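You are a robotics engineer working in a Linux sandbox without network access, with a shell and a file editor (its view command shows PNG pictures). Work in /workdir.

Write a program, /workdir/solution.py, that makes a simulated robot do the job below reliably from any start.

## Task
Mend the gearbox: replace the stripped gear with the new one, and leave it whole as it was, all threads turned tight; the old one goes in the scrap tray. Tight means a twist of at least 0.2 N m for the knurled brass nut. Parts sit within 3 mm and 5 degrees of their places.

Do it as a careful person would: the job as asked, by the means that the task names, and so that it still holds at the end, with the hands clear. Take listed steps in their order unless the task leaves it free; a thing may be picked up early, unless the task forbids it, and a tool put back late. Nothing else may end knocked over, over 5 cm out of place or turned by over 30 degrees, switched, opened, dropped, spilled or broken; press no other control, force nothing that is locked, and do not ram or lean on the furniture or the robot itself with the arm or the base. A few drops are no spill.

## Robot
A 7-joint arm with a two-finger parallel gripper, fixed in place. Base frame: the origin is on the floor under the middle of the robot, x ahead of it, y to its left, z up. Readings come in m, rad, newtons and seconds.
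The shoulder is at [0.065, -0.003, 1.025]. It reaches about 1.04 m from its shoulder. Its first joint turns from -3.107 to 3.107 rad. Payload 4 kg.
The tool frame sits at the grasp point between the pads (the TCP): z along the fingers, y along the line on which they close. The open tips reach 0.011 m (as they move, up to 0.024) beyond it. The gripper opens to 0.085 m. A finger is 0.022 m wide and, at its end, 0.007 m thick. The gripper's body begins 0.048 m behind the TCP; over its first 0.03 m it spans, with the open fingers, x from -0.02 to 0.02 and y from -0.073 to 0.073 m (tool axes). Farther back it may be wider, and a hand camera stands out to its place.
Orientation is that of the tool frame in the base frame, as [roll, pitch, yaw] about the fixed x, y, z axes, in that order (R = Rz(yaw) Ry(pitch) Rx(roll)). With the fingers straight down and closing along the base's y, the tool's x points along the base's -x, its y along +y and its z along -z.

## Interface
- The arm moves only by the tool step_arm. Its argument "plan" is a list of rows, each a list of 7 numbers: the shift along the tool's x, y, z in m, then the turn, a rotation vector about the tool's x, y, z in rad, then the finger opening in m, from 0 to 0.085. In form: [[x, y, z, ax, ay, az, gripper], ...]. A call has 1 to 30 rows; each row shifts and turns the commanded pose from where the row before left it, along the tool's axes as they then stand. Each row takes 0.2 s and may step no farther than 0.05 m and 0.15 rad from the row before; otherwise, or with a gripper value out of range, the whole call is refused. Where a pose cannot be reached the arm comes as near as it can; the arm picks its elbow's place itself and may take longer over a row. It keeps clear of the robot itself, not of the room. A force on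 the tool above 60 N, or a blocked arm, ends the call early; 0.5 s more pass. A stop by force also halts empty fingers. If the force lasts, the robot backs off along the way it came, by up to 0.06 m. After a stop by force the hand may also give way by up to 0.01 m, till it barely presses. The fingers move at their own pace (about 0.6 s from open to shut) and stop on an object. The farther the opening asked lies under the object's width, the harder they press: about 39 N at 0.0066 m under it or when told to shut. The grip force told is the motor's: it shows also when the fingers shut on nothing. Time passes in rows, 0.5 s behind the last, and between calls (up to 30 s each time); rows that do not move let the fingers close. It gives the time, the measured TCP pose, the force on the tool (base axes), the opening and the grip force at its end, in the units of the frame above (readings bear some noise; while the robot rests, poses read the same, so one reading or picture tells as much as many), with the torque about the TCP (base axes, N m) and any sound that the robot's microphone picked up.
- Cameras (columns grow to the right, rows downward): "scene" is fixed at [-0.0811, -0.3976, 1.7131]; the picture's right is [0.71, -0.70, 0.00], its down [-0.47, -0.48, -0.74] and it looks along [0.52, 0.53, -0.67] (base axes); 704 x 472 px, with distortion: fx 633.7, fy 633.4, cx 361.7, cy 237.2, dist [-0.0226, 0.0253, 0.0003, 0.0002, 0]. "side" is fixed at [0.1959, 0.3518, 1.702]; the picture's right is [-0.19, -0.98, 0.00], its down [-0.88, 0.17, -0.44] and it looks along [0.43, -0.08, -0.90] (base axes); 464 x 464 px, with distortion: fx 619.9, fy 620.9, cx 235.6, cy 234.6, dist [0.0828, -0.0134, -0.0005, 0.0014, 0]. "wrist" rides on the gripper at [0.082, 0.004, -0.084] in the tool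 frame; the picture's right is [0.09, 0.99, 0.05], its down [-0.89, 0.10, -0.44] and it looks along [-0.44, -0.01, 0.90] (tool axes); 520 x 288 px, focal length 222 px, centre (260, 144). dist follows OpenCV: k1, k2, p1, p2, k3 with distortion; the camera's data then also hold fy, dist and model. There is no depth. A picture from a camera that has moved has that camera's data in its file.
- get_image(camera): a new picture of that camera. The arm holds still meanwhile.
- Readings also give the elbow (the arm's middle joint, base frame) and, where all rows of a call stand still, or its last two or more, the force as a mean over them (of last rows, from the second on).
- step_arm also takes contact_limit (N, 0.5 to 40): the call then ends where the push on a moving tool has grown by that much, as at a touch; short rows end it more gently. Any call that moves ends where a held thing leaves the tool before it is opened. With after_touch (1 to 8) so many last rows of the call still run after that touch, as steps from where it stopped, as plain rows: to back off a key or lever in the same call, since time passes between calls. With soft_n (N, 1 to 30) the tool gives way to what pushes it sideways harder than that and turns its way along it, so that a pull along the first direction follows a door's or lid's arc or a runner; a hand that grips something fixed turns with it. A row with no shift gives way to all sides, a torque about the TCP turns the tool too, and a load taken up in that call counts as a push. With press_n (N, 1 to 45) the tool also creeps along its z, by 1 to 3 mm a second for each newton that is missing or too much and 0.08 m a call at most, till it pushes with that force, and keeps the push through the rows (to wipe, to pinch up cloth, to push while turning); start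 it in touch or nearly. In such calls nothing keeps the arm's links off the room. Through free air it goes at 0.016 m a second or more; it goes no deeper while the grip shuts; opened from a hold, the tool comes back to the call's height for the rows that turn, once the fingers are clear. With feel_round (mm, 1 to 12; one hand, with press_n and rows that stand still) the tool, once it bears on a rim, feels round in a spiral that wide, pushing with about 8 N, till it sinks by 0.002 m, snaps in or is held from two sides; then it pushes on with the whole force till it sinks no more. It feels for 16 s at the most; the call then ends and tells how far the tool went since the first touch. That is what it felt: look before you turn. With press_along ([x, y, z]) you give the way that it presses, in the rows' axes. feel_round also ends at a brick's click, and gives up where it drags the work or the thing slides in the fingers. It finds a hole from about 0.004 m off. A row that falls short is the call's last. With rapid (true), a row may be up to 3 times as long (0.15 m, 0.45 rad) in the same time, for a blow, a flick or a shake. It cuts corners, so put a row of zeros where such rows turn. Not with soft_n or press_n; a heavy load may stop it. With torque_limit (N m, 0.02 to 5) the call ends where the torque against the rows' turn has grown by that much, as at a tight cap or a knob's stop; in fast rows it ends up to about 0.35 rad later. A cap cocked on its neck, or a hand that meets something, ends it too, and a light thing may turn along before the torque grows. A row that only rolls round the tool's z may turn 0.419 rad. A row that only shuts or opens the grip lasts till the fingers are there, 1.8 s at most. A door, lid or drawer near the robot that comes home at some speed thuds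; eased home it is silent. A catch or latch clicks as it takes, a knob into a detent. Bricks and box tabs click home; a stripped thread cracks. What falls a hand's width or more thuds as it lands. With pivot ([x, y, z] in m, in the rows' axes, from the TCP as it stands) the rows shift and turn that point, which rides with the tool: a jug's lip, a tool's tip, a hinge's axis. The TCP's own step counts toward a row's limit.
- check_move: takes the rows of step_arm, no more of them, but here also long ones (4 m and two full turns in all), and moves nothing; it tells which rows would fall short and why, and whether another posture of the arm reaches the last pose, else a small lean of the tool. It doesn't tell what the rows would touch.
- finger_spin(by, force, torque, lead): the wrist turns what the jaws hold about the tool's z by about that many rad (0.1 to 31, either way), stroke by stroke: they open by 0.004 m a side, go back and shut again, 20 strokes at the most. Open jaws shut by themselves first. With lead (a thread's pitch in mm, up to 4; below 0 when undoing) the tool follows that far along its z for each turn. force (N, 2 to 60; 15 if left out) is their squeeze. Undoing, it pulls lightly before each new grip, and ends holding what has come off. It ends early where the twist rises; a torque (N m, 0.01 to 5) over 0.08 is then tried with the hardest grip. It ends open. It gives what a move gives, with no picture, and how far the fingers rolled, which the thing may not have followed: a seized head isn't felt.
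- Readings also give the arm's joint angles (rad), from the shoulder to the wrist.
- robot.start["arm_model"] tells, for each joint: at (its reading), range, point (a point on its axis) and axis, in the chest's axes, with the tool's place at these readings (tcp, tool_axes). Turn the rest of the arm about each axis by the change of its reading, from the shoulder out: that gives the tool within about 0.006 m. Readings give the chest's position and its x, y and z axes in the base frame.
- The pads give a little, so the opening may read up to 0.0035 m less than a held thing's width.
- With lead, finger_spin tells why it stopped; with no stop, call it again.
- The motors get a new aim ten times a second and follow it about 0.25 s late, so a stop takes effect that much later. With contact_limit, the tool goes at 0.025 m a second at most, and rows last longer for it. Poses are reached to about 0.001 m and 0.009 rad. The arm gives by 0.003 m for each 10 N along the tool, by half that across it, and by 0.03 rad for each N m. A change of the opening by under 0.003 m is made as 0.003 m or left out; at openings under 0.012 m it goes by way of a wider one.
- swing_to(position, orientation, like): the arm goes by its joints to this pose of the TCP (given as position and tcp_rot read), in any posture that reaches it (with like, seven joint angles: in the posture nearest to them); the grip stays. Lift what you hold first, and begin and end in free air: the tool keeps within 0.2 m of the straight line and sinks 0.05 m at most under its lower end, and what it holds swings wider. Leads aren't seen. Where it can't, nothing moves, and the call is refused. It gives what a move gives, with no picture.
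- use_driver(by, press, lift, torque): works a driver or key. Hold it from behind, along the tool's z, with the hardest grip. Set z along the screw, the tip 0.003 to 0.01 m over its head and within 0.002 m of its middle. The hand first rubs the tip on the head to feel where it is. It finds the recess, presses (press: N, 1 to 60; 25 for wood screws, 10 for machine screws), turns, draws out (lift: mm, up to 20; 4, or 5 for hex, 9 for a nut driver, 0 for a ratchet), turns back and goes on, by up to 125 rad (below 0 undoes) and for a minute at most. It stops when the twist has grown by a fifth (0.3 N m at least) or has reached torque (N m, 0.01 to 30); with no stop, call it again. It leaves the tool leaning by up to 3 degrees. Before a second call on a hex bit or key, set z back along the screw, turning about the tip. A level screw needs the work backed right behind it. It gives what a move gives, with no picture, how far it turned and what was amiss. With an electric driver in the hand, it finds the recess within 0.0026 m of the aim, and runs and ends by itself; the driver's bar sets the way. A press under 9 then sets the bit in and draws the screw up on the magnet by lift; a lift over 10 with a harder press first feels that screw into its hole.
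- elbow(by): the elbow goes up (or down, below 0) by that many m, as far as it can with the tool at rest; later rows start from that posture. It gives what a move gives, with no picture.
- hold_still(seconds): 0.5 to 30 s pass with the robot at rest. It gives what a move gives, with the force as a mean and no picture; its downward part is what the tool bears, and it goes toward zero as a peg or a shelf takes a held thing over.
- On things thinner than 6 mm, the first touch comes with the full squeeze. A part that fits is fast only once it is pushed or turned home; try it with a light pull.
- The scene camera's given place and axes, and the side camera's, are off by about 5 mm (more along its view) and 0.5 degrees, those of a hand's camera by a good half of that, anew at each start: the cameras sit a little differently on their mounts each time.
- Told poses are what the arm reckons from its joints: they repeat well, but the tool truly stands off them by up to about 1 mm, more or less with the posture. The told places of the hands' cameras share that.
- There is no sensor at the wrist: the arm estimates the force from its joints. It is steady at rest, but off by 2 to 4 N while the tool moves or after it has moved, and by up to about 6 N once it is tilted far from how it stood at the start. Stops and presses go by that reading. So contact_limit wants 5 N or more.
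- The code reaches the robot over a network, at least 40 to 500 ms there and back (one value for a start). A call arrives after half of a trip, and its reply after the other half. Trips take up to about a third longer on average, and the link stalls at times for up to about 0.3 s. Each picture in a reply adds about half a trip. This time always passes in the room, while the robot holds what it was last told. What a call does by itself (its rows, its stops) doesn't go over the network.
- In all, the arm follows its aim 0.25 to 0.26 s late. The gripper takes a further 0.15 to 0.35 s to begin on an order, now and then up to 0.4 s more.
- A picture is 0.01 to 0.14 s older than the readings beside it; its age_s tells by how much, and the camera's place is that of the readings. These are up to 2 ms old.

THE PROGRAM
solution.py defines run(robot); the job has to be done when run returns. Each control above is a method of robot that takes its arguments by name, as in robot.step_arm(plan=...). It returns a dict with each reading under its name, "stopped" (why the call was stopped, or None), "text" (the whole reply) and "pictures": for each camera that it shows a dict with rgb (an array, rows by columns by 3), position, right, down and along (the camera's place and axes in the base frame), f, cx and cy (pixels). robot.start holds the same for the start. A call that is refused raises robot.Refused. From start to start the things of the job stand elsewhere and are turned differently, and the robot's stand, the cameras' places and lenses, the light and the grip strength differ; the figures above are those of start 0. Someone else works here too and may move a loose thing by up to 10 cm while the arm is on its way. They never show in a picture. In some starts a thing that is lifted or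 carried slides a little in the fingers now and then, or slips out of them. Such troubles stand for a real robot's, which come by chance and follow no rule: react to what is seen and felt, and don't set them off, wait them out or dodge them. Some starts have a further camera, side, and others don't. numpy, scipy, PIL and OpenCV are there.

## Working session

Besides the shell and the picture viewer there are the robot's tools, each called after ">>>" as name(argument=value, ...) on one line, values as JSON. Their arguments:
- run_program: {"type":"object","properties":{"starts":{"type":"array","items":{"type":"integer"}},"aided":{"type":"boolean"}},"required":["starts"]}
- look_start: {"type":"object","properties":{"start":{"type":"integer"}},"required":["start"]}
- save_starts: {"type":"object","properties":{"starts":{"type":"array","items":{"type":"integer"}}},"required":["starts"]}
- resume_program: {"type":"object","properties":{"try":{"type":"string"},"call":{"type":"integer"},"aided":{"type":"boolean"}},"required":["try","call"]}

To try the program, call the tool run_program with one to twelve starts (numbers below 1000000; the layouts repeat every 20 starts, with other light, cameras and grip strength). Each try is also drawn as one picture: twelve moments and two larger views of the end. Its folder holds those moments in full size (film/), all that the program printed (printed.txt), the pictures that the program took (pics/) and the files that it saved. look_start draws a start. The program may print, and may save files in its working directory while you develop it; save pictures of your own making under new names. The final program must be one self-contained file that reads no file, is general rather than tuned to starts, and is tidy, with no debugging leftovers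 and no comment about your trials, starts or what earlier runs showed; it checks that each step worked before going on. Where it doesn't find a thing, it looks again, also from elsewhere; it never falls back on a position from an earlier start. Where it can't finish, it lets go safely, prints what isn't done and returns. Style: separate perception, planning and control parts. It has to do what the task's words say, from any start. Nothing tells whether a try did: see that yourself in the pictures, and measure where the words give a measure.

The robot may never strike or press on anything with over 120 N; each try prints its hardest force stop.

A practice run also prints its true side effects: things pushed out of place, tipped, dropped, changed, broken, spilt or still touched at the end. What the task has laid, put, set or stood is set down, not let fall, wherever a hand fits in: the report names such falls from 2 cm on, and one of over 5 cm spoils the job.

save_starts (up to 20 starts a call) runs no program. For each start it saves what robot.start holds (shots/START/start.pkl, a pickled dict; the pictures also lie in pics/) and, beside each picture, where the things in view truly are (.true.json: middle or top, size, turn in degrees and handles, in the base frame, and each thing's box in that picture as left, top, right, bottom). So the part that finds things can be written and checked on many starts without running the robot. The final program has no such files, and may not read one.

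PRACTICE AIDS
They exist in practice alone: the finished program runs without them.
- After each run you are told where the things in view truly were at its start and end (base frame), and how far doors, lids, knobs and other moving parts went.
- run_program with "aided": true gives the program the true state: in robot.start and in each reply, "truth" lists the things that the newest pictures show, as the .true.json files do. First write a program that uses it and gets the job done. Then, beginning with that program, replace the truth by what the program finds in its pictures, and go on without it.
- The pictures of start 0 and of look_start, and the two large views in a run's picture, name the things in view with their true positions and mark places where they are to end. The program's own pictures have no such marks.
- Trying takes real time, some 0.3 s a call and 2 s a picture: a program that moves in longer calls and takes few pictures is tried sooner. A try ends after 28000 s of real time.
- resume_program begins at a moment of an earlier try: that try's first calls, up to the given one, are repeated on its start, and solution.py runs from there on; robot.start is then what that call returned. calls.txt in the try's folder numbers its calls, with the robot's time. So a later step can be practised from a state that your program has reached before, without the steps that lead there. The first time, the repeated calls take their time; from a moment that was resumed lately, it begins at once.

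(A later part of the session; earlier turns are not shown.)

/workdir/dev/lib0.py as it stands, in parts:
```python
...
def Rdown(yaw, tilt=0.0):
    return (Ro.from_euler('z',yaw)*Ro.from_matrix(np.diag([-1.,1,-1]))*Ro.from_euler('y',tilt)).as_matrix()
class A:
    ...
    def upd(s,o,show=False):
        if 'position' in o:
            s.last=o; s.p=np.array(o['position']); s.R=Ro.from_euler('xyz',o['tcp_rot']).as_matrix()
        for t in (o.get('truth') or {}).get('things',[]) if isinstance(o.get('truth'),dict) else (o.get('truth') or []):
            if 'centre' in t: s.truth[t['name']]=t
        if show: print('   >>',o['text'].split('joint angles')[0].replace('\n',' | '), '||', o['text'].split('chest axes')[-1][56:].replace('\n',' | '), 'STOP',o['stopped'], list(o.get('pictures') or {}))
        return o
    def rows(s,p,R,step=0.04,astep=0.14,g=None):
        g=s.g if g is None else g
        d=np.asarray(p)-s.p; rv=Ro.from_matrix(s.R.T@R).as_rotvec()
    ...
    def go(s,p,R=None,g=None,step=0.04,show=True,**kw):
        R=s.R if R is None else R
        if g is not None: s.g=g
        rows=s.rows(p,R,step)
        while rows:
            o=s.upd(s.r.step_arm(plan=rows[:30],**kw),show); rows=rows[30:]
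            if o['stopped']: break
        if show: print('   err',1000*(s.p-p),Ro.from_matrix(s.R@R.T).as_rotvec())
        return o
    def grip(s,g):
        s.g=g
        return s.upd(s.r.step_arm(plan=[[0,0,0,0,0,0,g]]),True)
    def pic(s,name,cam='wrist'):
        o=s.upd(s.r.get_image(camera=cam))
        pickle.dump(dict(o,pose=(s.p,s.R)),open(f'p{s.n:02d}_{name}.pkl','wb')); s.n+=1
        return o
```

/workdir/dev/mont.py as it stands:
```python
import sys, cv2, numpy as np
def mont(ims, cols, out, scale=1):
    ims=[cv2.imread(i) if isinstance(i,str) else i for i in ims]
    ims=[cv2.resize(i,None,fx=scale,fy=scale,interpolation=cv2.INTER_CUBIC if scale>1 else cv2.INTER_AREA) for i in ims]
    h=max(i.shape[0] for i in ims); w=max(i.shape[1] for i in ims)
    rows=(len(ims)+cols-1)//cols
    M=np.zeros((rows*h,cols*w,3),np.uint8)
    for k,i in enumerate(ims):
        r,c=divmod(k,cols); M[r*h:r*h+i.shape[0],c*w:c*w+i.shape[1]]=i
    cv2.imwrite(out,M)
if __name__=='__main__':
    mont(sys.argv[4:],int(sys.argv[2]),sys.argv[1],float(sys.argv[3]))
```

>>> resume_program(try="runs/002_start0", call=18, aided=true)

```text
start 0: the program ran to its end; ended at 169 s after 6 calls; force stops 0; side effects: gd nut is still touched; picture: runs/003_start0/film.png
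truly, at the start (base frame, m): output gear middle [0.556, 0.26, 0.78], turned -88.0 degrees; new gear middle [0.478, 0.107, 0.748], turned 82.0 degrees; bearing bridge middle [0.554, 0.311, 0.796], turned -88.0 degrees; knurled brass nut middle [0.554, 0.303, 0.81], turned 148.0 degrees; stripped gear middle [0.554, 0.303, 0.78], turned -88.0 degrees; scrap tray top [0.445, 0.222, 0.742], turned 143.0 degrees; scrap tray middle [0.445, 0.222, 0.749], turned 143.0 degrees
truly, at the end (base frame, m): output gear middle [0.556, 0.26, 0.78], turned -88.0 degrees; new gear middle [0.478, 0.107, 0.748], turned 82.0 degrees; bearing bridge middle [0.554, 0.311, 0.796], turned -88.0 degrees; knurled brass nut middle [0.554, 0.303, 0.859], turned -170.0 degrees; stripped gear middle [0.554, 0.303, 0.78], turned -88.0 degrees; scrap tray top [0.445, 0.222, 0.742], turned 143.0 degrees; scrap tray middle [0.445, 0.222, 0.749], turned 143.0 degrees; leaflet middle [0.83, 0.311, 0.872], turned -103.0 degrees; red lamp middle [0.545, -0.027, 0.751], turned -45.0 degrees; square pillar middle [0.655, -0.036, 0.805], turned -129.0 degrees; pillar stand middle [0.655, -0.036, 0.748], turned -129.0 degrees; knurled nut middle [0.509, -0.088, 0.746], turned -36.0 degrees
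   >> time_s: 131.4 | position: [0.5544, 0.303, 0.8317] | tcp_rot: [3.136, -0.004, -2.384] | wrist_force: [-0.6, 0.2, -3.4] | mean force: [-0.78, 0.14, -3.39] | moment: [-0.01, -0.14, -0.13] | gripper_width: 0.0376 | grip_force: 0.1 |  || ngers rolled: -13.614 | strokes: 5 STOP None []
{'name': 'knurled brass nut', 'centre': [0.554, 0.303, 0.813], 'size': [0.025, 0.025, 0.014], 'yaw': -169.0, 'tilt': 0, 'foot_top_z': [0.806, 0.82]} 41.38274431228638
   >> time_s: 166.8 | position: [0.5552, 0.3029, 0.8382] | tcp_rot: [3.142, -0.005, -2.388] | wrist_force: [1.9, 0.1, -3.1] | moment: [-0.09, 0.11, -0.08] | gripper_width: 0.0247 | grip_force: 38.3 |  || ngers rolled: -6.283 | strokes: 3 | stopped: it has come off its thread and is still held STOP it has come off its thread and is still held []
{'name': 'knurled brass nut', 'centre': [0.555, 0.303, 0.819], 'size': [0.025, 0.025, 0.014], 'yaw': -170.0, 'tilt': 0, 'foot_top_z': [0.811, 0.826]}
   >> time_s: 168.6 | position: [0.5548, 0.3034, 0.8782] | tcp_rot: [3.142, -0.005, -2.388] | wrist_force: [1.0, 0.5, -3.5] | moment: [-0.02, 0.09, -0.16] | gripper_width: 0.0247 | grip_force: 20.2 |  ||  STOP None []
   err [-0.4  0.5  0. ] [0. 0. 0.]
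{'name': 'knurled brass nut', 'centre': [0.554, 0.303, 0.859], 'size': [0.025, 0.025, 0.014], 'yaw': -170.0, 'tilt': 0, 'foot_top_z': [0.852, 0.866]}
```

```bash
cd /workdir; cat $(ls -d runs/* | tail -1)/printed.txt
```

```text
   >> time_s: 131.4 | position: [0.5544, 0.303, 0.8317] | tcp_rot: [3.136, -0.004, -2.384] | wrist_force: [-0.6, 0.2, -3.4] | mean force: [-0.78, 0.14, -3.39] | moment: [-0.01, -0.14, -0.13] | gripper_width: 0.0376 | grip_force: 0.1 |  || ngers rolled: -13.614 | strokes: 5 STOP None []
{'name': 'knurled brass nut', 'centre': [0.554, 0.303, 0.813], 'size': [0.025, 0.025, 0.014], 'yaw': -169.0, 'tilt': 0, 'foot_top_z': [0.806, 0.82]} 41.38274431228638
   >> time_s: 166.8 | position: [0.5552, 0.3029, 0.8382] | tcp_rot: [3.142, -0.005, -2.388] | wrist_force: [1.9, 0.1, -3.1] | moment: [-0.09, 0.11, -0.08] | gripper_width: 0.0247 | grip_force: 38.3 |  || ngers rolled: -6.283 | strokes: 3 | stopped: it has come off its thread and is still held STOP it has come off its thread and is still held []
{'name': 'knurled brass nut', 'centre': [0.555, 0.303, 0.819], 'size': [0.025, 0.025, 0.014], 'yaw': -170.0, 'tilt': 0, 'foot_top_z': [0.811, 0.826]}
   >> time_s: 168.6 | position: [0.5548, 0.3034, 0.8782] | tcp_rot: [3.142, -0.005, -2.388] | wrist_force: [1.0, 0.5, -3.5] | moment: [-0.02, 0.09, -0.16] | gripper_width: 0.0247 | grip_force: 20.2 |  ||  STOP None []
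   err [-0.4  0.5  0. ] [0. 0. 0.]
{'name': 'knurled brass nut', 'centre': [0.554, 0.303, 0.859], 'size': [0.025, 0.025, 0.014], 'yaw': -170.0, 'tilt': 0, 'foot_top_z': [0.852, 0.866]}
```

```bash
cd /workdir && cat dev/lib0.py > solution.py; cat >> solution.py <<'E'
def run(robot):
    a=A(robot); a.g=0.02
    T=lambda n: print('   T',a.truth[n])
    S=np.array([0.5543,0.303,0]); yaw=np.radians(2)
    a.go([0.47,0.42,0.87],Rdown(0)); a.pic('nutheld')
    a.go([0.47,0.42,0.78],Rdown(0))
    a.go([0.47,0.42,0.755],Rdown(0),step=0.002,contact_limit=6); a.pic('nutdown'); T('knurled brass nut')
    a.grip(0.045); a.go([0.47,0.42,0.80]); a.pic('nutfree'); T('knurled brass nut')
    a.go([0.47,0.42,0.87])
    a.go(S+[0,0,0.85],Rdown(yaw)); a.pic('bridge0')
    RB=Rdown(yaw+np.pi/2)
    a.go(S+[0,0,0.85],RB); a.pic('bridge1')
    a.go(S+[0,0,0.815],RB,contact_limit=8); a.pic('bridge2')
    a.grip(0.015); a.pic('bridge3')
    a.go(S+[0,0,0.835],RB,step=0.004); a.pic('bridge4'); T('bearing bridge')
    a.go(S+[0,0,0.87],RB); a.pic('bridge5'); T('bearing bridge')
    a.go([0.56,0.49,0.87],RB); a.pic('bridge6')
    a.go([0.56,0.49,0.78],RB)
    a.go([0.56,0.49,0.755],RB,step=0.002,contact_limit=6); a.pic('bridgedown');T('bearing bridge')
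    a.grip(0.045); a.go([0.56,0.49,0.80]); a.pic('bridgefree'); T('bearing bridge')
    a.go([0.56,0.49,0.87])
    a.go(S+[0,0,0.87],RB)
    a.go(S+[0,0,0.84],RB); a.pic('gear0')
    a.go(S+[0.06,0,0.84],Rdown(yaw)); a.pic('gear1')
    a.go(S+[0,0,0.84],Rdown(yaw),g=0.035); a.pic('gear2')
    a.go(S+[0,0,0.804],Rdown(yaw),contact_limit=8); a.pic('gear3')
    a.grip(0.012); a.pic('gear4')
    a.go(S+[0,0,0.86],Rdown(yaw),step=0.004); a.pic('gear5'); T('stripped gear')
E
```

```text
(no output)
```

>>> resume_program(try="runs/003_start0", call=24, aided=true)

```text
start 0: the program ran to its end; ended at 216 s after 44 calls; force stops 0; side effects: none; picture: runs/004_start0/film.png
truly, at the start (base frame, m): output gear middle [0.556, 0.26, 0.78], turned -88.0 degrees; new gear middle [0.478, 0.107, 0.748], turned 82.0 degrees; bearing bridge middle [0.554, 0.311, 0.796], turned -88.0 degrees; knurled brass nut middle [0.554, 0.303, 0.81], turned 148.0 degrees; stripped gear middle [0.554, 0.303, 0.78], turned -88.0 degrees; scrap tray top [0.445, 0.222, 0.742], turned 143.0 degrees; scrap tray middle [0.445, 0.222, 0.749], turned 143.0 degrees
truly, at the end (base frame, m): output gear middle [0.556, 0.26, 0.78], turned -88.0 degrees; new gear middle [0.478, 0.107, 0.748], turned 82.0 degrees; bearing bridge middle [0.555, 0.31, 0.796], turned -89.0 degrees; knurled brass nut middle [0.47, 0.421, 0.746], turned 147.0 degrees; stripped gear middle [0.554, 0.303, 0.78], turned -88.0 degrees; scrap tray top [0.445, 0.222, 0.742], turned 143.0 degrees; scrap tray middle [0.445, 0.222, 0.749], turned 143.0 degrees; leaflet middle [0.83, 0.311, 0.872], turned -103.0 degrees; red lamp middle [0.545, -0.027, 0.751], turned -45.0 degrees; square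 pillar middle [0.655, -0.036, 0.805], turned -129.0 degrees; pillar stand middle [0.655, -0.036, 0.748], turned -129.0 degrees; knurled nut middle [0.509, -0.088, 0.746], turned -36.0 degrees
1, -0.011, -1.948] | wrist_force: [-0.8, 0.2, -1.8] | moment: [-0.16, -0.19, -0.16] | gripper_width: 0.0448 | grip_force: 0.0 |  ||  STOP None []
   err [   2.1 -148.5  -44.5] [-0.0019  0.0007  0.    ]
   >> time_s: 204.1 | position: [0.5621, 0.3414, 0.8256] | tcp_rot: [3.133, -0.009, -1.948] | wrist_force: [-0.7, 0.1, -1.6] | moment: [-0.16, -0.19, -0.17] | gripper_width: 0.0448 | grip_force: 0.0 |  ||  STOP None []
   err [  7.8  38.4 -44.4] [-0.0075  0.0101 -0.4121]
   >> time_s: 205.0 | position: [0.5621, 0.3414, 0.8256] | tcp_rot: [3.133, -0.009, -1.948] | wrist_force: [-0.6, 0.0, -1.8] | moment: [-0.15, -0.17, -0.15] | gripper_width: 0.0448 | grip_force: 0.1 |  ||  STOP None []
   err [  7.8  38.4 -14.4] [-0.0075  0.0101 -0.4121]
   >> time_s: 207.8 | position: [0.6143, 0.3022, 0.84] | tcp_rot: [3.138, -0.003, -3.108] | wrist_force: [-0.9, 1.6, -2.2] | moment: [-0.34, -0.41, -0.16] | gripper_width: 0.0448 | grip_force: 0.1 |  ||  STOP None []
   err [-0.  -0.8  0. ] [ 0.0035  0.0031 -0.0013]
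   >> time_s: 209.6 | position: [0.554, 0.3029, 0.8402] | tcp_rot: [-3.14, -0.002, -3.105] | wrist_force: [1.4, 1.3, -0.6] | moment: [-0.11, 0.25, -0.01] | gripper_width: 0.035 | grip_force: 0.1 |  ||  STOP None []
   err [-0.3 -0.1  0.2] [-0.0017  0.0019  0.0017]
   >> time_s: 211.7 | position: [0.5539, 0.3031, 0.8243] | tcp_rot: [-3.14, -0.002, -3.105] | wrist_force: [0.0, -0.8, 0.9] | moment: [-0.02, -0.01, 0.02] | gripper_width: 0.035 | grip_force: 0.0 |  || opped in row 1: the force on the tool changed by as much as was asked; the commanded pose now lies on the row's line, as far along as the tool got STOP stopped in row 1: the force on the tool changed by as much as was asked; the commanded pose now lies on the row's line, as far along as the tool got []
   err [-0.4  0.1 20.3] [-0.0017  0.0019  0.0017]
   >> time_s: 213.2 | position: [0.5538, 0.3035, 0.8255] | tcp_rot: [-3.14, 0.0, -3.105] | wrist_force: [0.6, -1.1, 1.5] | mean force: [0.36, -0.91, 0.71] | moment: [0.09, -0.06, -0.06] | gripper_width: 0.0122 | grip_force: 0.4 |  || .0]] STOP None []
   >> time_s: 216.0 | position: [0.5552, 0.3029, 0.8585] | tcp_rot: [-3.14, -0.002, -3.105] | wrist_force: [-1.2, -0.1, -3.2] | moment: [0.0, -0.27, -0.22] | gripper_width: 0.0122 | grip_force: 0.0 |  ||  STOP None []
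   err [ 0.9 -0.1 -1.5] [-0.0017  0.0019  0.0017]
   T {'name': 'stripped gear', 'centre': [0.554, 0.303, 0.78], 'size': [0.049, 0.049, 0.02], 'yaw': -88.0, 'tilt': 0, 'foot_top_z': [0.77, 0.79]}
```

```bash
cd /workdir; cat runs/004_start0/printed.txt | cut -c1-420 | sed -n 5,30p; python3 -c "
import pickle,glob
for f in sorted(glob.glob('runs/004_start0/p0*.pkl'))[:3]:
    print(pickle.load(open(f,'rb'))['pose'])"
```

```text
   >> time_s: 175.2 | position: [0.4701, 0.4204, 0.7647] | tcp_rot: [3.135, -0.002, -3.14] | wrist_force: [-0.8, 0.6, 1.5] | moment: [-0.11, -0.28, 0.14] | gripper_width: 0.0247 | grip_force: 20.8 |  || opped in row 11: the force on the tool changed by as much as was asked; the commanded pose now lies on the row's line, as far along as the tool got STOP stopped in row 11: the force on the tool changed by as much as w
   err [0.1 0.4 9.7] [0.0066 0.002  0.0016]
   T {'name': 'knurled brass nut', 'centre': [0.47, 0.421, 0.746], 'size': [0.025, 0.025, 0.014], 'yaw': 147.0, 'tilt': 1, 'foot_top_z': [0.738, 0.753]}
   >> time_s: 176.8 | position: [0.4702, 0.4205, 0.7648] | tcp_rot: [3.135, -0.002, -3.14] | wrist_force: [-0.4, 0.5, 1.1] | mean force: [-0.52, 0.69, 1.22] | moment: [-0.05, -0.25, 0.14] | gripper_width: 0.0448 | grip_force: 0.2 |  ||  STOP None []
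   >> time_s: 177.7 | position: [0.4699, 0.4193, 0.7997] | tcp_rot: [-3.141, 0.002, 3.136] | wrist_force: [-0.8, 1.7, -2.0] | moment: [-0.34, -0.27, 0.15] | gripper_width: 0.0448 | grip_force: 0.1 |  ||  STOP None []
   err [-0.1 -0.7 -0.3] [-0.0072 -0.004  -0.0072]
   T {'name': 'knurled brass nut', 'centre': [0.47, 0.421, 0.746], 'size': [0.025, 0.025, 0.014], 'yaw': 147.0, 'tilt': 0, 'foot_top_z': [0.738, 0.753]}
   >> time_s: 179.2 | position: [0.4707, 0.4206, 0.8711] | tcp_rot: [3.14, 0.002, 3.138] | wrist_force: [0.4, -1.1, -2.9] | moment: [0.16, -0.06, 0.02] | gripper_width: 0.0448 | grip_force: 0.1 |  ||  STOP None []
   err [0.7 0.6 1.1] [ 0.0022 -0.      0.002 ]
   >> time_s: 180.6 | position: [0.5538, 0.3032, 0.8485] | tcp_rot: [3.14, -0.011, -3.102] | wrist_force: [0.7, 1.3, -0.3] | moment: [0.08, 0.0, 0.04] | gripper_width: 0.0448 | grip_force: 0.0 |  ||  STOP None []
   err [-0.5  0.2 -1.5] [0.0012 0.0111 0.0047]
   >> time_s: 184.2 | position: [0.554, 0.3026, 0.8495] | tcp_rot: [-3.138, 0.0, -1.899] | wrist_force: [0.6, 0.5, -0.1] | moment: [0.09, 0.1, 0.0] | gripper_width: 0.0448 | grip_force: 0.1 |  ||  STOP None []
   err [-0.3 -0.4 -0.5] [-0.0005 -0.0036 -0.3631]
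   >> time_s: 185.3 | position: [0.554, 0.3026, 0.8498] | tcp_rot: [-3.136, -0.002, -1.901] | wrist_force: [0.5, 0.5, 0.1] | moment: [0.08, 0.09, 0.0] | gripper_width: 0.0448 | grip_force: 0.1 |  ||  STOP None []
   err [-0.3 -0.4 34.8] [-0.0028 -0.0053 -0.3651]
   >> time_s: 186.9 | position: [0.554, 0.3026, 0.8498] | tcp_rot: [-3.136, -0.002, -1.901] | wrist_force: [0.6, 0.5, 0.0] | mean force: [0.55, 0.58, -0.01] | moment: [0.07, 0.1, -0.01] | gripper_width: 0.0148 | grip_force: 0.1 |  ||  STOP None []
   >> time_s: 188.1 | position: [0.554, 0.3026, 0.8498] | tcp_rot: [-3.136, -0.002, -1.901] | wrist_force: [0.6, 0.6, 0.0] | moment: [0.07, 0.11, 0.0] | gripper_width: 0.0148 | grip_force: 0.1 |  ||  STOP None []
   err [-0.3 -0.4 14.8] [-0.0028 -0.0053 -0.3651]
   T {'name': 'bearing bridge', 'centre': [0.554, 0.311, 0.796], 'size': [0.122, 0.021, 0.01], 'yaw': -88.0, 'tilt': 0, 'foot_top_z': [0.791, 0.801]}
   >> time_s: 189.2 | position: [0.554, 0.3026, 0.8498] | tcp_rot: [-3.136, -0.002, -1.901] | wrist_force: [0.6, 0.5, 0.0] | moment: [0.09, 0.1, 0.0] | gripper_width: 0.0148 | grip_force: 0.0 |  ||  STOP None []
   err [ -0.3  -0.4 -20.2] [-0.0028 -0.0053 -0.3651]
   T {'name': 'bearing bridge', 'centre': [0.554, 0.311, 0.796], 'size': [0.122, 0.021, 0.01], 'yaw': -88.0, 'tilt': 0, 'foot_top_z': [0.791, 0.801]}
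   >> time_s: 190.4 | position: [0.5539, 0.304, 0.8485] | tcp_rot: [-3.138, -0.002, -1.901] | wrist_force: [1.0, 0.7, 0.7] | moment: [-0.21, 0.11, -0.01] | gripper_width: 0.0148 | grip_force: 0.0 |  ||  STOP None []
   err [  -6.1 -186.   -21.5] [-0.0025 -0.0033 -0.3651]
   >> time_s: 191.5 | position: [0.5538, 0.3053, 0.8481] | tcp_rot: [-3.137, -0.002, -1.899] | wrist_force: [1.1, 0.2, 0.1] | moment: [0.08, 0.12, 0.14] | gripper_width: 0.0148 | grip_force: 0.1 |  ||  STOP None []
   err [  -6.2 -184.7   68.1] [-0.0027 -0.0043 -0.3631]
(array([0.4698, 0.4202, 0.8702]), array([[-9.99998732e-01,  1.59262801e-03, -8.90710962e-06],
       [ 1.59265292e-03,  9.99983093e-01, -5.59261734e-03],
       [ 0.00000000e+00, -5.59262444e-03, -9.99984361e-01]]))
(array([0.4701, 0.4204, 0.7647]), array([[-0.99999673, -0.00157943, -0.00201045],
       [-0.00159265,  0.99997702,  0.00658941],
       [ 0.002     ,  0.00659259, -0.99997627]]))
(array([0.4699, 0.4193, 0.7997]), array([[-9.99982361e-01,  5.59380874e-03,  1.99665255e-03],
       [ 5.59261325e-03,  9.99984179e-01, -6.03829526e-04],
       [-1.99999867e-03, -5.92652370e-04, -9.99997824e-01]]))
```

View /workdir/runs/004_start0/film.png

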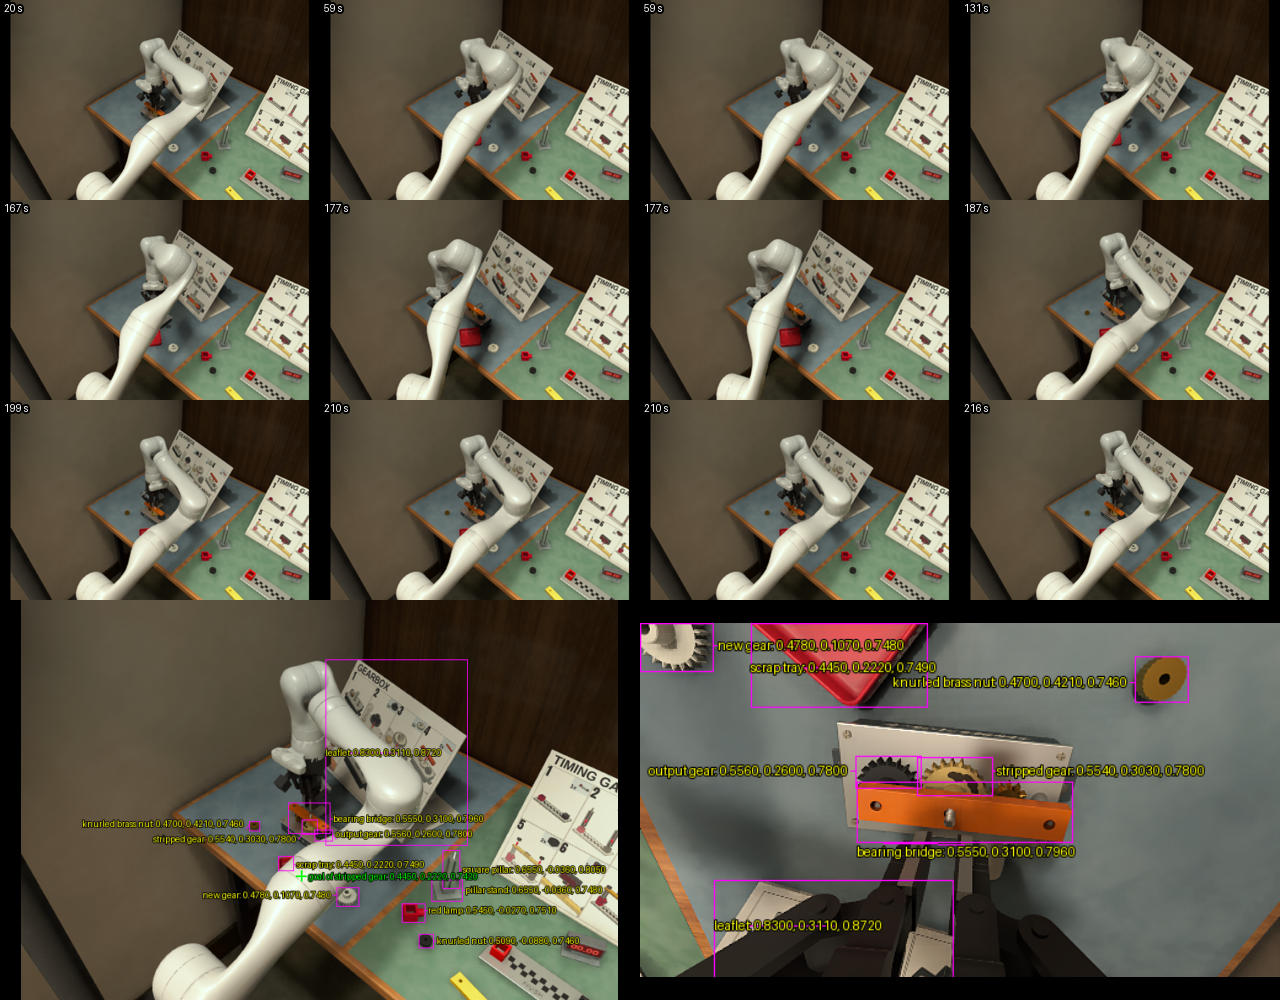

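```bash
cd /workdir && sed -n 25,40p runs/004_start0/calls.txt; python3 - <<'E'
import re
s=open('dev/lib0.py').read()
a=s.index("        if show: print('   >>'"); b=s.index("        return o",a)
s=s[:a]+"""        if show:
            ex={k:v for k,v in o.items() if k not in ('stopped','text','time_s','position','tcp_rot','wrist_force','moment','gripper_width','grip_force','joint angles','elbow','chest position','chest axes','truth','pictures','arm_model')}
            print('>>',o['time_s'],o['position'],o['tcp_rot'],'F',o['wrist_force'],'Mz',o['moment'][2],'w',o['gripper_width'],o['grip_force'],'q',np.round(o['joint angles'],2),ex,o['stopped'] or '')
"""+s[b:]
s=s.replace("        if show: print('   err',1000*(s.p-p),Ro.from_matrix(s.R@R.T).as_rotvec())\n","")
open('dev/lib0.py','w').write(s)
E
cat dev/lib0.py > solution.py; cat >> solution.py <<'E'
def run(robot):
    a=A(robot); a.g=0.045
    T=lambda n: print('   T',a.truth[n])
    S=np.array([0.5543,0.303,0]); yaw=np.radians(2)
    o=robot.check_move(plan=[[0,0,0,0,0,-1.6,0.045]]); print(o)
    RB=Rdown(yaw-np.pi/2)
    o=a.upd(robot.swing_to(position=list(S+[0,0,0.93]),orientation=list(Ro.from_matrix(RB).as_euler('xyz')),like=[0.55,0.8,0,1.3,0,1.1,1.0]),True)
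    a.go(S+[0,0,0.85],RB); a.pic('bridge1')
    a.go(S+[0,0,0.815],RB,contact_limit=8); a.pic('bridge2')
    a.grip(0.015); a.pic('bridge3')
    a.go(S+[0,0,0.835],RB,step=0.004); a.pic('bridge4'); T('bearing bridge')
    a.go(S+[0,0,0.87],RB); a.pic('bridge5'); T('bearing bridge')
    a.go([0.56,0.49,0.87],RB); a.pic('bridge6')
    a.go([0.56,0.49,0.78],RB)
    a.go([0.56,0.49,0.755],RB,step=0.002,contact_limit=6); a.pic('bridgedown');T('bearing bridge')
    a.grip(0.045); a.go([0.56,0.49,0.80]); a.pic('bridgefree'); T('bearing bridge')
    a.go([0.56,0.49,0.87])
    a.go(S+[0,0,0.87],RB)
    a.go(S+[0,-0.06,0.84],RB); a.pic('gear0')
    a.go(S+[0,0,0.84],RB,g=0.035); a.pic('gear2')
    a.go(S+[0,0,0.804],RB,contact_limit=8); a.pic('gear3')
    a.grip(0.012); a.pic('gear4')
    a.go(S+[0,0,0.86],RB,step=0.004); a.pic('gear5'); T('stripped gear')
    a.go([0.445,0.222,0.86],RB);a.pic('overtray')
    a.go([0.445,0.222,0.79],RB)
    a.go([0.445,0.222,0.76],RB,step=0.002,contact_limit=6); a.pic('geardown');T('stripped gear')
    a.grip(0.035)
    a.go([0.445,0.222,0.86],RB);a.pic('overtray')
    a.go(S+[0,-0.07,0.84],RB,g=0.085); a.pic('bare0')
    a.go(S+[0,0,0.84],RB); a.pic('bare1')
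    a.go(S+[-0.03,0,0.83],Rdown(0)); a.pic('bare2')
    a.go([0.478,0.107,0.86],RB); a.pic('new0')
    a.go([0.478,0.107-0.06,0.80],RB); a.pic('new1')
    a.go([0.478,0.107,0.80],RB); a.pic('new2'); print(a.truth)
E
```

```text
25 170.8 s step_arm
26 171.0 s get_image
27 172.3 s step_arm
28 175.2 s step_arm
29 175.4 s get_image
30 176.8 s step_arm
31 177.7 s step_arm
32 177.8 s get_image
33 179.2 s step_arm
34 180.6 s step_arm
35 180.8 s get_image
36 184.2 s step_arm
37 184.4 s get_image
38 185.3 s step_arm
39 185.5 s get_image
40 186.9 s step_arm
```

>>> resume_program(try="runs/004_start0", call=33, aided=true)

```text
start 0: the program ran to its end; ended at 237 s after 52 calls; force stops 0; side effects: none; picture: runs/005_start0/film.png
truly, at the start (base frame, m): output gear middle [0.556, 0.26, 0.78], turned -88.0 degrees; new gear middle [0.478, 0.107, 0.748], turned 82.0 degrees; bearing bridge middle [0.554, 0.311, 0.796], turned -88.0 degrees; knurled brass nut middle [0.554, 0.303, 0.81], turned 148.0 degrees; stripped gear middle [0.554, 0.303, 0.78], turned -88.0 degrees; scrap tray top [0.445, 0.222, 0.742], turned 143.0 degrees; scrap tray middle [0.445, 0.222, 0.749], turned 143.0 degrees
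truly, at the end (base frame, m): output gear middle [0.556, 0.26, 0.78], turned -88.0 degrees; new gear middle [0.478, 0.107, 0.748], turned 82.0 degrees; bearing bridge middle [0.56, 0.498, 0.743], turned -88.0 degrees; knurled brass nut middle [0.47, 0.421, 0.746], turned 147.0 degrees; stripped gear middle [0.445, 0.223, 0.752], turned -88.0 degrees; scrap tray top [0.445, 0.222, 0.742], turned 143.0 degrees; scrap tray middle [0.445, 0.222, 0.749], turned 143.0 degrees; red lamp middle [0.545, -0.027, 0.751], turned -45.0 degrees; knurled nut middle [0.509, -0.088, 0.746], turned -36.0 degrees; square pillar middle [0.655, -0.036, 0.805], turned -129.0 degrees; pillar stand middle [0.655, -0.036, 0.748], turned -129.0 degrees; crossbar middle [0.471, -0.275, 0.748], turned -100.0 degrees; leaflet middle [0.83, 0.311, 0.872], turned -103.0 degrees; gate foot middle [0.593, -0.298, 0.755], turned -89.0 degrees
.02 w 0.0851 0.1 q [ 0.22  0.63 -0.05  1.88  0.06  0.63  1.31] {"joints allow a turn about the tool's z of": [5.411, -2.793]} 
{'output gear': {'name': 'output gear', 'centre': [0.556, 0.26, 0.78], 'size': [0.042, 0.042, 0.02], 'yaw': -88.0, 'tilt': 0, 'foot_top_z': [0.77, 0.79]}, 'new gear': {'name': 'new gear', 'centre': [0.478, 0.107, 0.748], 'size': [0.049, 0.049, 0.02], 'yaw': 82.0, 'tilt': 0, 'foot_top_z': [0.738, 0.759]}, 'bearing bridge': {'name': 'bearing bridge', 'centre': [0.56, 0.498, 0.743], 'size': [0.122, 0.021, 0.01], 'yaw': -88.0, 'tilt': 0, 'foot_top_z': [0.738, 0.748]}, 'knurled brass nut': {'name': 'knurled brass nut', 'centre': [0.47, 0.421, 0.746], 'size': [0.025, 0.025, 0.014], 'yaw': 147.0, 'tilt': 0, 'foot_top_z': [0.738, 0.753]}, 'stripped gear': {'name': 'stripped gear', 'centre': [0.445, 0.223, 0.752], 'size': [0.049, 0.049, 0.02], 'yaw':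 -88.0, 'tilt': 0, 'foot_top_z': [0.742, 0.763]}, 'scrap tray': {'name': 'scrap tray', 'centre': [0.445, 0.222, 0.749], 'size': [0.096, 0.096, 0.022], 'yaw': 143.0, 'tilt': 0, 'foot_top_z': [0.738, 0.76]}, 'leaflet': {'name': 'leaflet', 'centre': [0.83, 0.311, 0.872], 'size': [0.425, 0.195, 0.268], 'yaw': -103.0, 'tilt': 0, 'foot_top_z': [0.738, 1.007]}, 'red lamp': {'name': 'red lamp', 'centre': [0.545, -0.027, 0.751], 'size': [0.044, 0.03, 0.025], 'yaw': -45.0, 'tilt': 0, 'foot_top_z': [0.738, 0.763]}, 'square pillar': {'name': 'square pillar', 'centre': [0.655, -0.036, 0.805], 'size': [0.02, 0.02, 0.126], 'yaw': -129.0, 'tilt': 0, 'foot_top_z': [0.742, 0.868]}, 'pillar stand': {'name': 'pillar stand', 'centre': [0.655, -0.036, 0.748], 'size': [0.056, 0.056, 0.02], 'yaw': -129.0, 'tilt': 0, 'foot_top_z': [0.738, 0.758]}, 'knurled nut': {'name': 'knurled nut', 'centre': [0.509, -0.088, 0.746], 'size': [0.028, 0.028, 0.015], 'yaw': -36.0, 'tilt': 0, 'foot_top_z': [0.738, 0.753]}, 'crossbar': {'name': 'crossbar', 'centre': [0.471, -0.275, 0.748], 'size': [0.201, 0.026, 0.019], 'yaw': -100.0, 'tilt': 0, 'foot_top_z': [0.738, 0.757]}, 'gate foot': {'name': 'gate foot', 'centre': [0.593, -0.298, 0.755], 'size': [0.227, 0.071, 0.034], 'yaw': -89.0, 'tilt': 0, 'foot_top_z': [0.738, 0.772]}, 'lap clock': {'name': 'lap clock', 'centre': [0.716, -0.325, 0.764], 'size': [0.073, 0.023, 0.043], 'yaw': -66.0, 'tilt': 0, 'foot_top_z': [0.743, 0.785]}, 'clock stand': {'name': 'clock stand', 'centre': [0.716, -0.325, 0.746], 'size': [0.075, 0.043, 0.015], 'yaw': -66.0, 'tilt': 0, 'foot_top_z': [0.738, 0.753]}}
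```

```bash
cd /workdir; cat runs/005_start0/printed.txt | sed 's/{"joints allow[^]]*]//' | cut -c1-200 | head -36; cat > dev/show.py <<'E'
import sys,glob,pickle,cv2,os
sys.path.insert(0,'/workdir/dev')
from mont import mont
run,cols,scale=sys.argv[1],int(sys.argv[2]),float(sys.argv[3])
crop=os.environ.get('CROP')
ims=[]
for n in sys.argv[4:]:
    for f in sorted(glob.glob(f'{run}/p*_{n}.pkl')+glob.glob(f'{run}/p{n}_*.pkl')):
        o=pickle.load(open(f,'rb'))
        im=list(o['pictures'].values())[0]['rgb'][...,::-1].copy()
        if crop:
            x0,y0,x1,y1=map(int,crop.split(',')); im=im[y0:y1,x0:x1]
        im=cv2.resize(im,None,fx=scale,fy=scale,interpolation=cv2.INTER_CUBIC)
        cv2.putText(im,os.path.basename(f)[:-4],(4,16),0,0.55,(0,255,255),1); ims.append(im)
mont(ims,cols,'/workdir/view/a.png')
E
python3 dev/show.py runs/005_start0 3 1.25 bridge1 bridge3 bridge4 bridge6 bridgefree gear0 gear2 gear4 gear5 geardown bare0 bare1 bare2 new1 new2
```

```text
{'stopped': None, 'text': 'would fall short: row 1 (row 1: joint 7 at its end (1 is at the shoulder); short by 0.0 m and 0.14 rad; another posture of the arm reaches the last pose)', 'would fall short
>> 182.8 [0.555, 0.3028, 0.9301] [-3.138, -0.002, 1.607] F [-2.2, 1.2, -2.4] Mz -0.04 w 0.0448 0.1 q [ 0.53  0.74 -0.04  1.15  0.02  1.26  1.04] {} 
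>> 184.1 [0.5535, 0.3032, 0.8495] [3.138, 0.004, 1.609] F [0.3, 0.9, 0.0] Mz 0.01 w 0.0448 0.1 q [ 0.53  0.81 -0.04  1.27  0.04  1.05  1.03] } 
>> 186.4 [0.5543, 0.303, 0.815] [3.138, 0.002, 1.601] F [2.3, -0.3, 0.1] Mz -0.12 w 0.0448 0.0 q [ 0.54  0.86 -0.01  1.31  0.02  0.98  1.04] } 
>> 188.0 [0.5545, 0.3031, 0.8158] [-3.14, -0.005, 1.601] F [2.5, 0.6, -1.5] Mz -0.09 w 0.0213 30.2 q [ 0.53  0.86 -0.02  1.3   0.01  0.98  1.05] {'mean force': [2.33, 0.31, -1.17], "joints allow a tur
>> 189.9 [0.5549, 0.3029, 0.8346] [3.137, 0.002, 1.602] F [1.4, 1.6, -1.8] Mz -0.14 w 0.0213 30.6 q [ 0.54  0.83 -0.02  1.29  0.02  1.02  1.04] } 
   T {'name': 'bearing bridge', 'centre': [0.555, 0.31, 0.815], 'size': [0.122, 0.021, 0.01], 'yaw': -88.0, 'tilt': 1, 'foot_top_z': [0.81, 0.82]}
>> 191.1 [0.5545, 0.3023, 0.8701] [-3.137, 0.0, 1.608] F [0.4, -0.6, -2.2] Mz -0.01 w 0.0213 30.7 q [ 0.53  0.79 -0.03  1.24  0.02  1.11  1.05] } 
   T {'name': 'bearing bridge', 'centre': [0.554, 0.31, 0.851], 'size': [0.122, 0.021, 0.01], 'yaw': -88.0, 'tilt': 0, 'foot_top_z': [0.846, 0.856]}
>> 193.3 [0.5597, 0.491, 0.8689] [3.14, 0.002, 1.607] F [0.0, 2.6, -1.1] Mz -0.12 w 0.0213 30.5 q [ 0.77  1.16 -0.02  0.45  0.02  1.53  0.83] } 
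>> 195.0 [0.56, 0.49, 0.781] [3.138, 0.0, 1.607] F [-0.1, 1.1, -1.6] Mz 0.12 w 0.0213 31.0 q [ 0.77  1.22 -0.02  0.6   0.02  1.32  0.83] } 
>> 198.3 [0.5598, 0.4901, 0.7629] [3.14, -0.003, 1.609] F [-0.2, 1.9, 1.1] Mz 0.03 w 0.0213 30.8 q [ 0.77  1.24 -0.02  0.62  0.02  1.28  0.83] , 'stopped in row 13': "the force on the tool changed by 
   T {'name': 'bearing bridge', 'centre': [0.56, 0.498, 0.743], 'size': [0.122, 0.021, 0.01], 'yaw': -88.0, 'tilt': 0, 'foot_top_z': [0.738, 0.748]}
>> 199.9 [0.5598, 0.4901, 0.7629] [3.14, -0.003, 1.609] F [0.3, 2.3, 0.3] Mz 0.03 w 0.0448 0.1 q [ 0.77  1.24 -0.02  0.62  0.02  1.28  0.83] {'mean force': [0.17, 2.17, 0.39], "joints allow a turn abo
>> 200.9 [0.5598, 0.4901, 0.8001] [-3.14, 0.0, 1.601] F [1.6, 2.0, -3.0] Mz -0.12 w 0.0448 0.1 q [ 0.77  1.21 -0.03  0.58  0.02  1.36  0.82] } 
   T {'name': 'bearing bridge', 'centre': [0.56, 0.498, 0.743], 'size': [0.122, 0.021, 0.01], 'yaw': -88.0, 'tilt': 0, 'foot_top_z': [0.738, 0.748]}
>> 202.2 [0.5606, 0.4896, 0.8702] [-3.14, -0.002, 1.601] F [2.0, 1.2, -2.2] Mz 0.01 w 0.0448 0.1 q [ 0.77  1.16 -0.03  0.44  0.02  1.53  0.82] } 
>> 204.1 [0.5543, 0.3016, 0.8696] [-3.14, 0.0, 1.609] F [1.1, 1.8, 0.0] Mz 0.05 w 0.0448 0.0 q [ 0.51  0.79 -0.07  1.25  0.05  1.1   1.03] } 
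>> 205.2 [0.554, 0.2454, 0.841] [-3.14, -0.002, 1.611] F [1.2, 0.8, -1.2] Mz 0.15 w 0.0448 0.0 q [ 0.41  0.77 -0.08  1.4   0.06  0.97  1.11] } 
>> 207.0 [0.5547, 0.3017, 0.8389] [-3.14, 0.0, 1.6] F [0.5, -0.8, 0.2] Mz -0.12 w 0.035 0.0 q [ 0.52  0.83 -0.04  1.28  0.04  1.04  1.03] } 
>> 209.6 [0.5545, 0.3027, 0.8036] [3.138, 0.008, 1.609] F [0.8, 2.6, -0.7] Mz -0.01 w 0.035 0.1 q [ 0.53  0.88 -0.04  1.31  0.05  0.96  1.02] } 
>> 211.6 [0.5547, 0.3028, 0.804] [3.138, 0.007, 1.609] F [0.9, 2.7, -0.7] Mz 0.0 w 0.0194 39.1 q [ 0.53  0.88 -0.04  1.31  0.05  0.96  1.02] {'mean force': [0.92, 2.78, -0.5], "joints allow a turn abo
>> 215.6 [0.5549, 0.303, 0.8598] [-3.141, 0.0, 1.601] F [0.9, -0.2, -3.8] Mz -0.07 w 0.0194 39.3 q [ 0.52  0.81 -0.05  1.25  0.04  1.08  1.02] } 
   T {'name': 'stripped gear', 'centre': [0.555, 0.304, 0.836], 'size': [0.049, 0.049, 0.02], 'yaw': -89.0, 'tilt': 1, 'foot_top_z': [0.826, 0.847]}
>> 217.3 [0.4447, 0.2219, 0.8597] [3.136, -0.004, 1.609] F [0.7, 1.4, -1.9] Mz -0.06 w 0.0194 38.7 q [ 0.46  0.54 -0.08  1.8   0.06  0.8   1.03] } 
>> 218.7 [0.4449, 0.2219, 0.789] [-3.14, 0.002, 1.608] F [0.4, 0.6, -1.4] Mz -0.08 w 0.0194 38.6 q [ 0.48  0.67 -0.05  1.85  0.05  0.62  1.04] } 
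>> 221.2 [0.4451, 0.2225, 0.7765] [-3.14, 0.002, 1.608] F [-0.7, 1.3, 1.0] Mz -0.08 w 0.0194 38.4 q [ 0.49  0.7  -0.05  1.85  0.06  0.59  1.03] , 'stopped in row 9': "the force on the tool changed by 
   T {'name': 'stripped gear', 'centre': [0.445, 0.223, 0.753], 'size': [0.049, 0.049, 0.02], 'yaw': -88.0, 'tilt': 0, 'foot_top_z': [0.742, 0.763]}
>> 222.8 [0.4451, 0.2225, 0.7765] [-3.14, 0.002, 1.608] F [-0.8, 1.5, 0.6] Mz -0.07 w 0.0353 0.0 q [ 0.49  0.7  -0.05  1.85  0.06  0.59  1.03] {'mean force': [-0.67, 1.38, 0.5], "joints allow a turn a
>> 224.2 [0.4445, 0.2211, 0.8605] [3.14, -0.004, 1.598] F [1.0, 3.1, -1.1] Mz 0.03 w 0.0353 0.0 q [ 0.47  0.54 -0.07  1.79  0.05  0.81  1.03] } 
>> 226.3 [0.5541, 0.2335, 0.8386] [3.141, -0.002, 1.609] F [0.4, 0.4, -0.5] Mz 0.04 w 0.0851 0.1 q [ 0.39  0.76 -0.08  1.43  0.06  0.95  1.12] } 
>> 227.6 [0.5548, 0.3031, 0.8405] [-3.138, 0.005, 1.608] F [1.9, -0.4, -2.4] Mz -0.02 w 0.0851 0.0 q [ 0.52  0.83 -0.05  1.27  0.04  1.05  1.03] } 
>> 230.8 [0.5243, 0.3029, 0.8294] [3.138, -0.002, -3.141] F [1.2, 0.9, -2.7] Mz -0.2 w 0.0851 0.0 q [ 0.34  0.84 -0.44  1.39  0.38  1.    2.29] } 
>> 233.9 [0.4776, 0.1074, 0.8596] [3.135, -0.002, 1.599] F [0.6, 2.1, -1.5] Mz 0.05 w 0.0851 0.0 q [ 0.19  0.52 -0.08  1.84  0.06  0.78  1.3 ] } 
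>> 235.5 [0.4779, 0.0467, 0.8002] [-3.138, 0.0, 1.611] F [-2.1, 0.8, 2.1] Mz -0.08 w 0.0851 0.0 q [ 0.06  0.62 -0.06  1.92  0.06  0.61  1.45] } 
>> 236.8 [0.4775, 0.1066, 0.7998] [-3.14, 0.005, 1.609] F [1.2, -0.9, 0.2] Mz -0.02 w 0.0851 0.1 q [ 0.22  0.63 -0.05  1.88  0.06  0.63  1.31] } 
```

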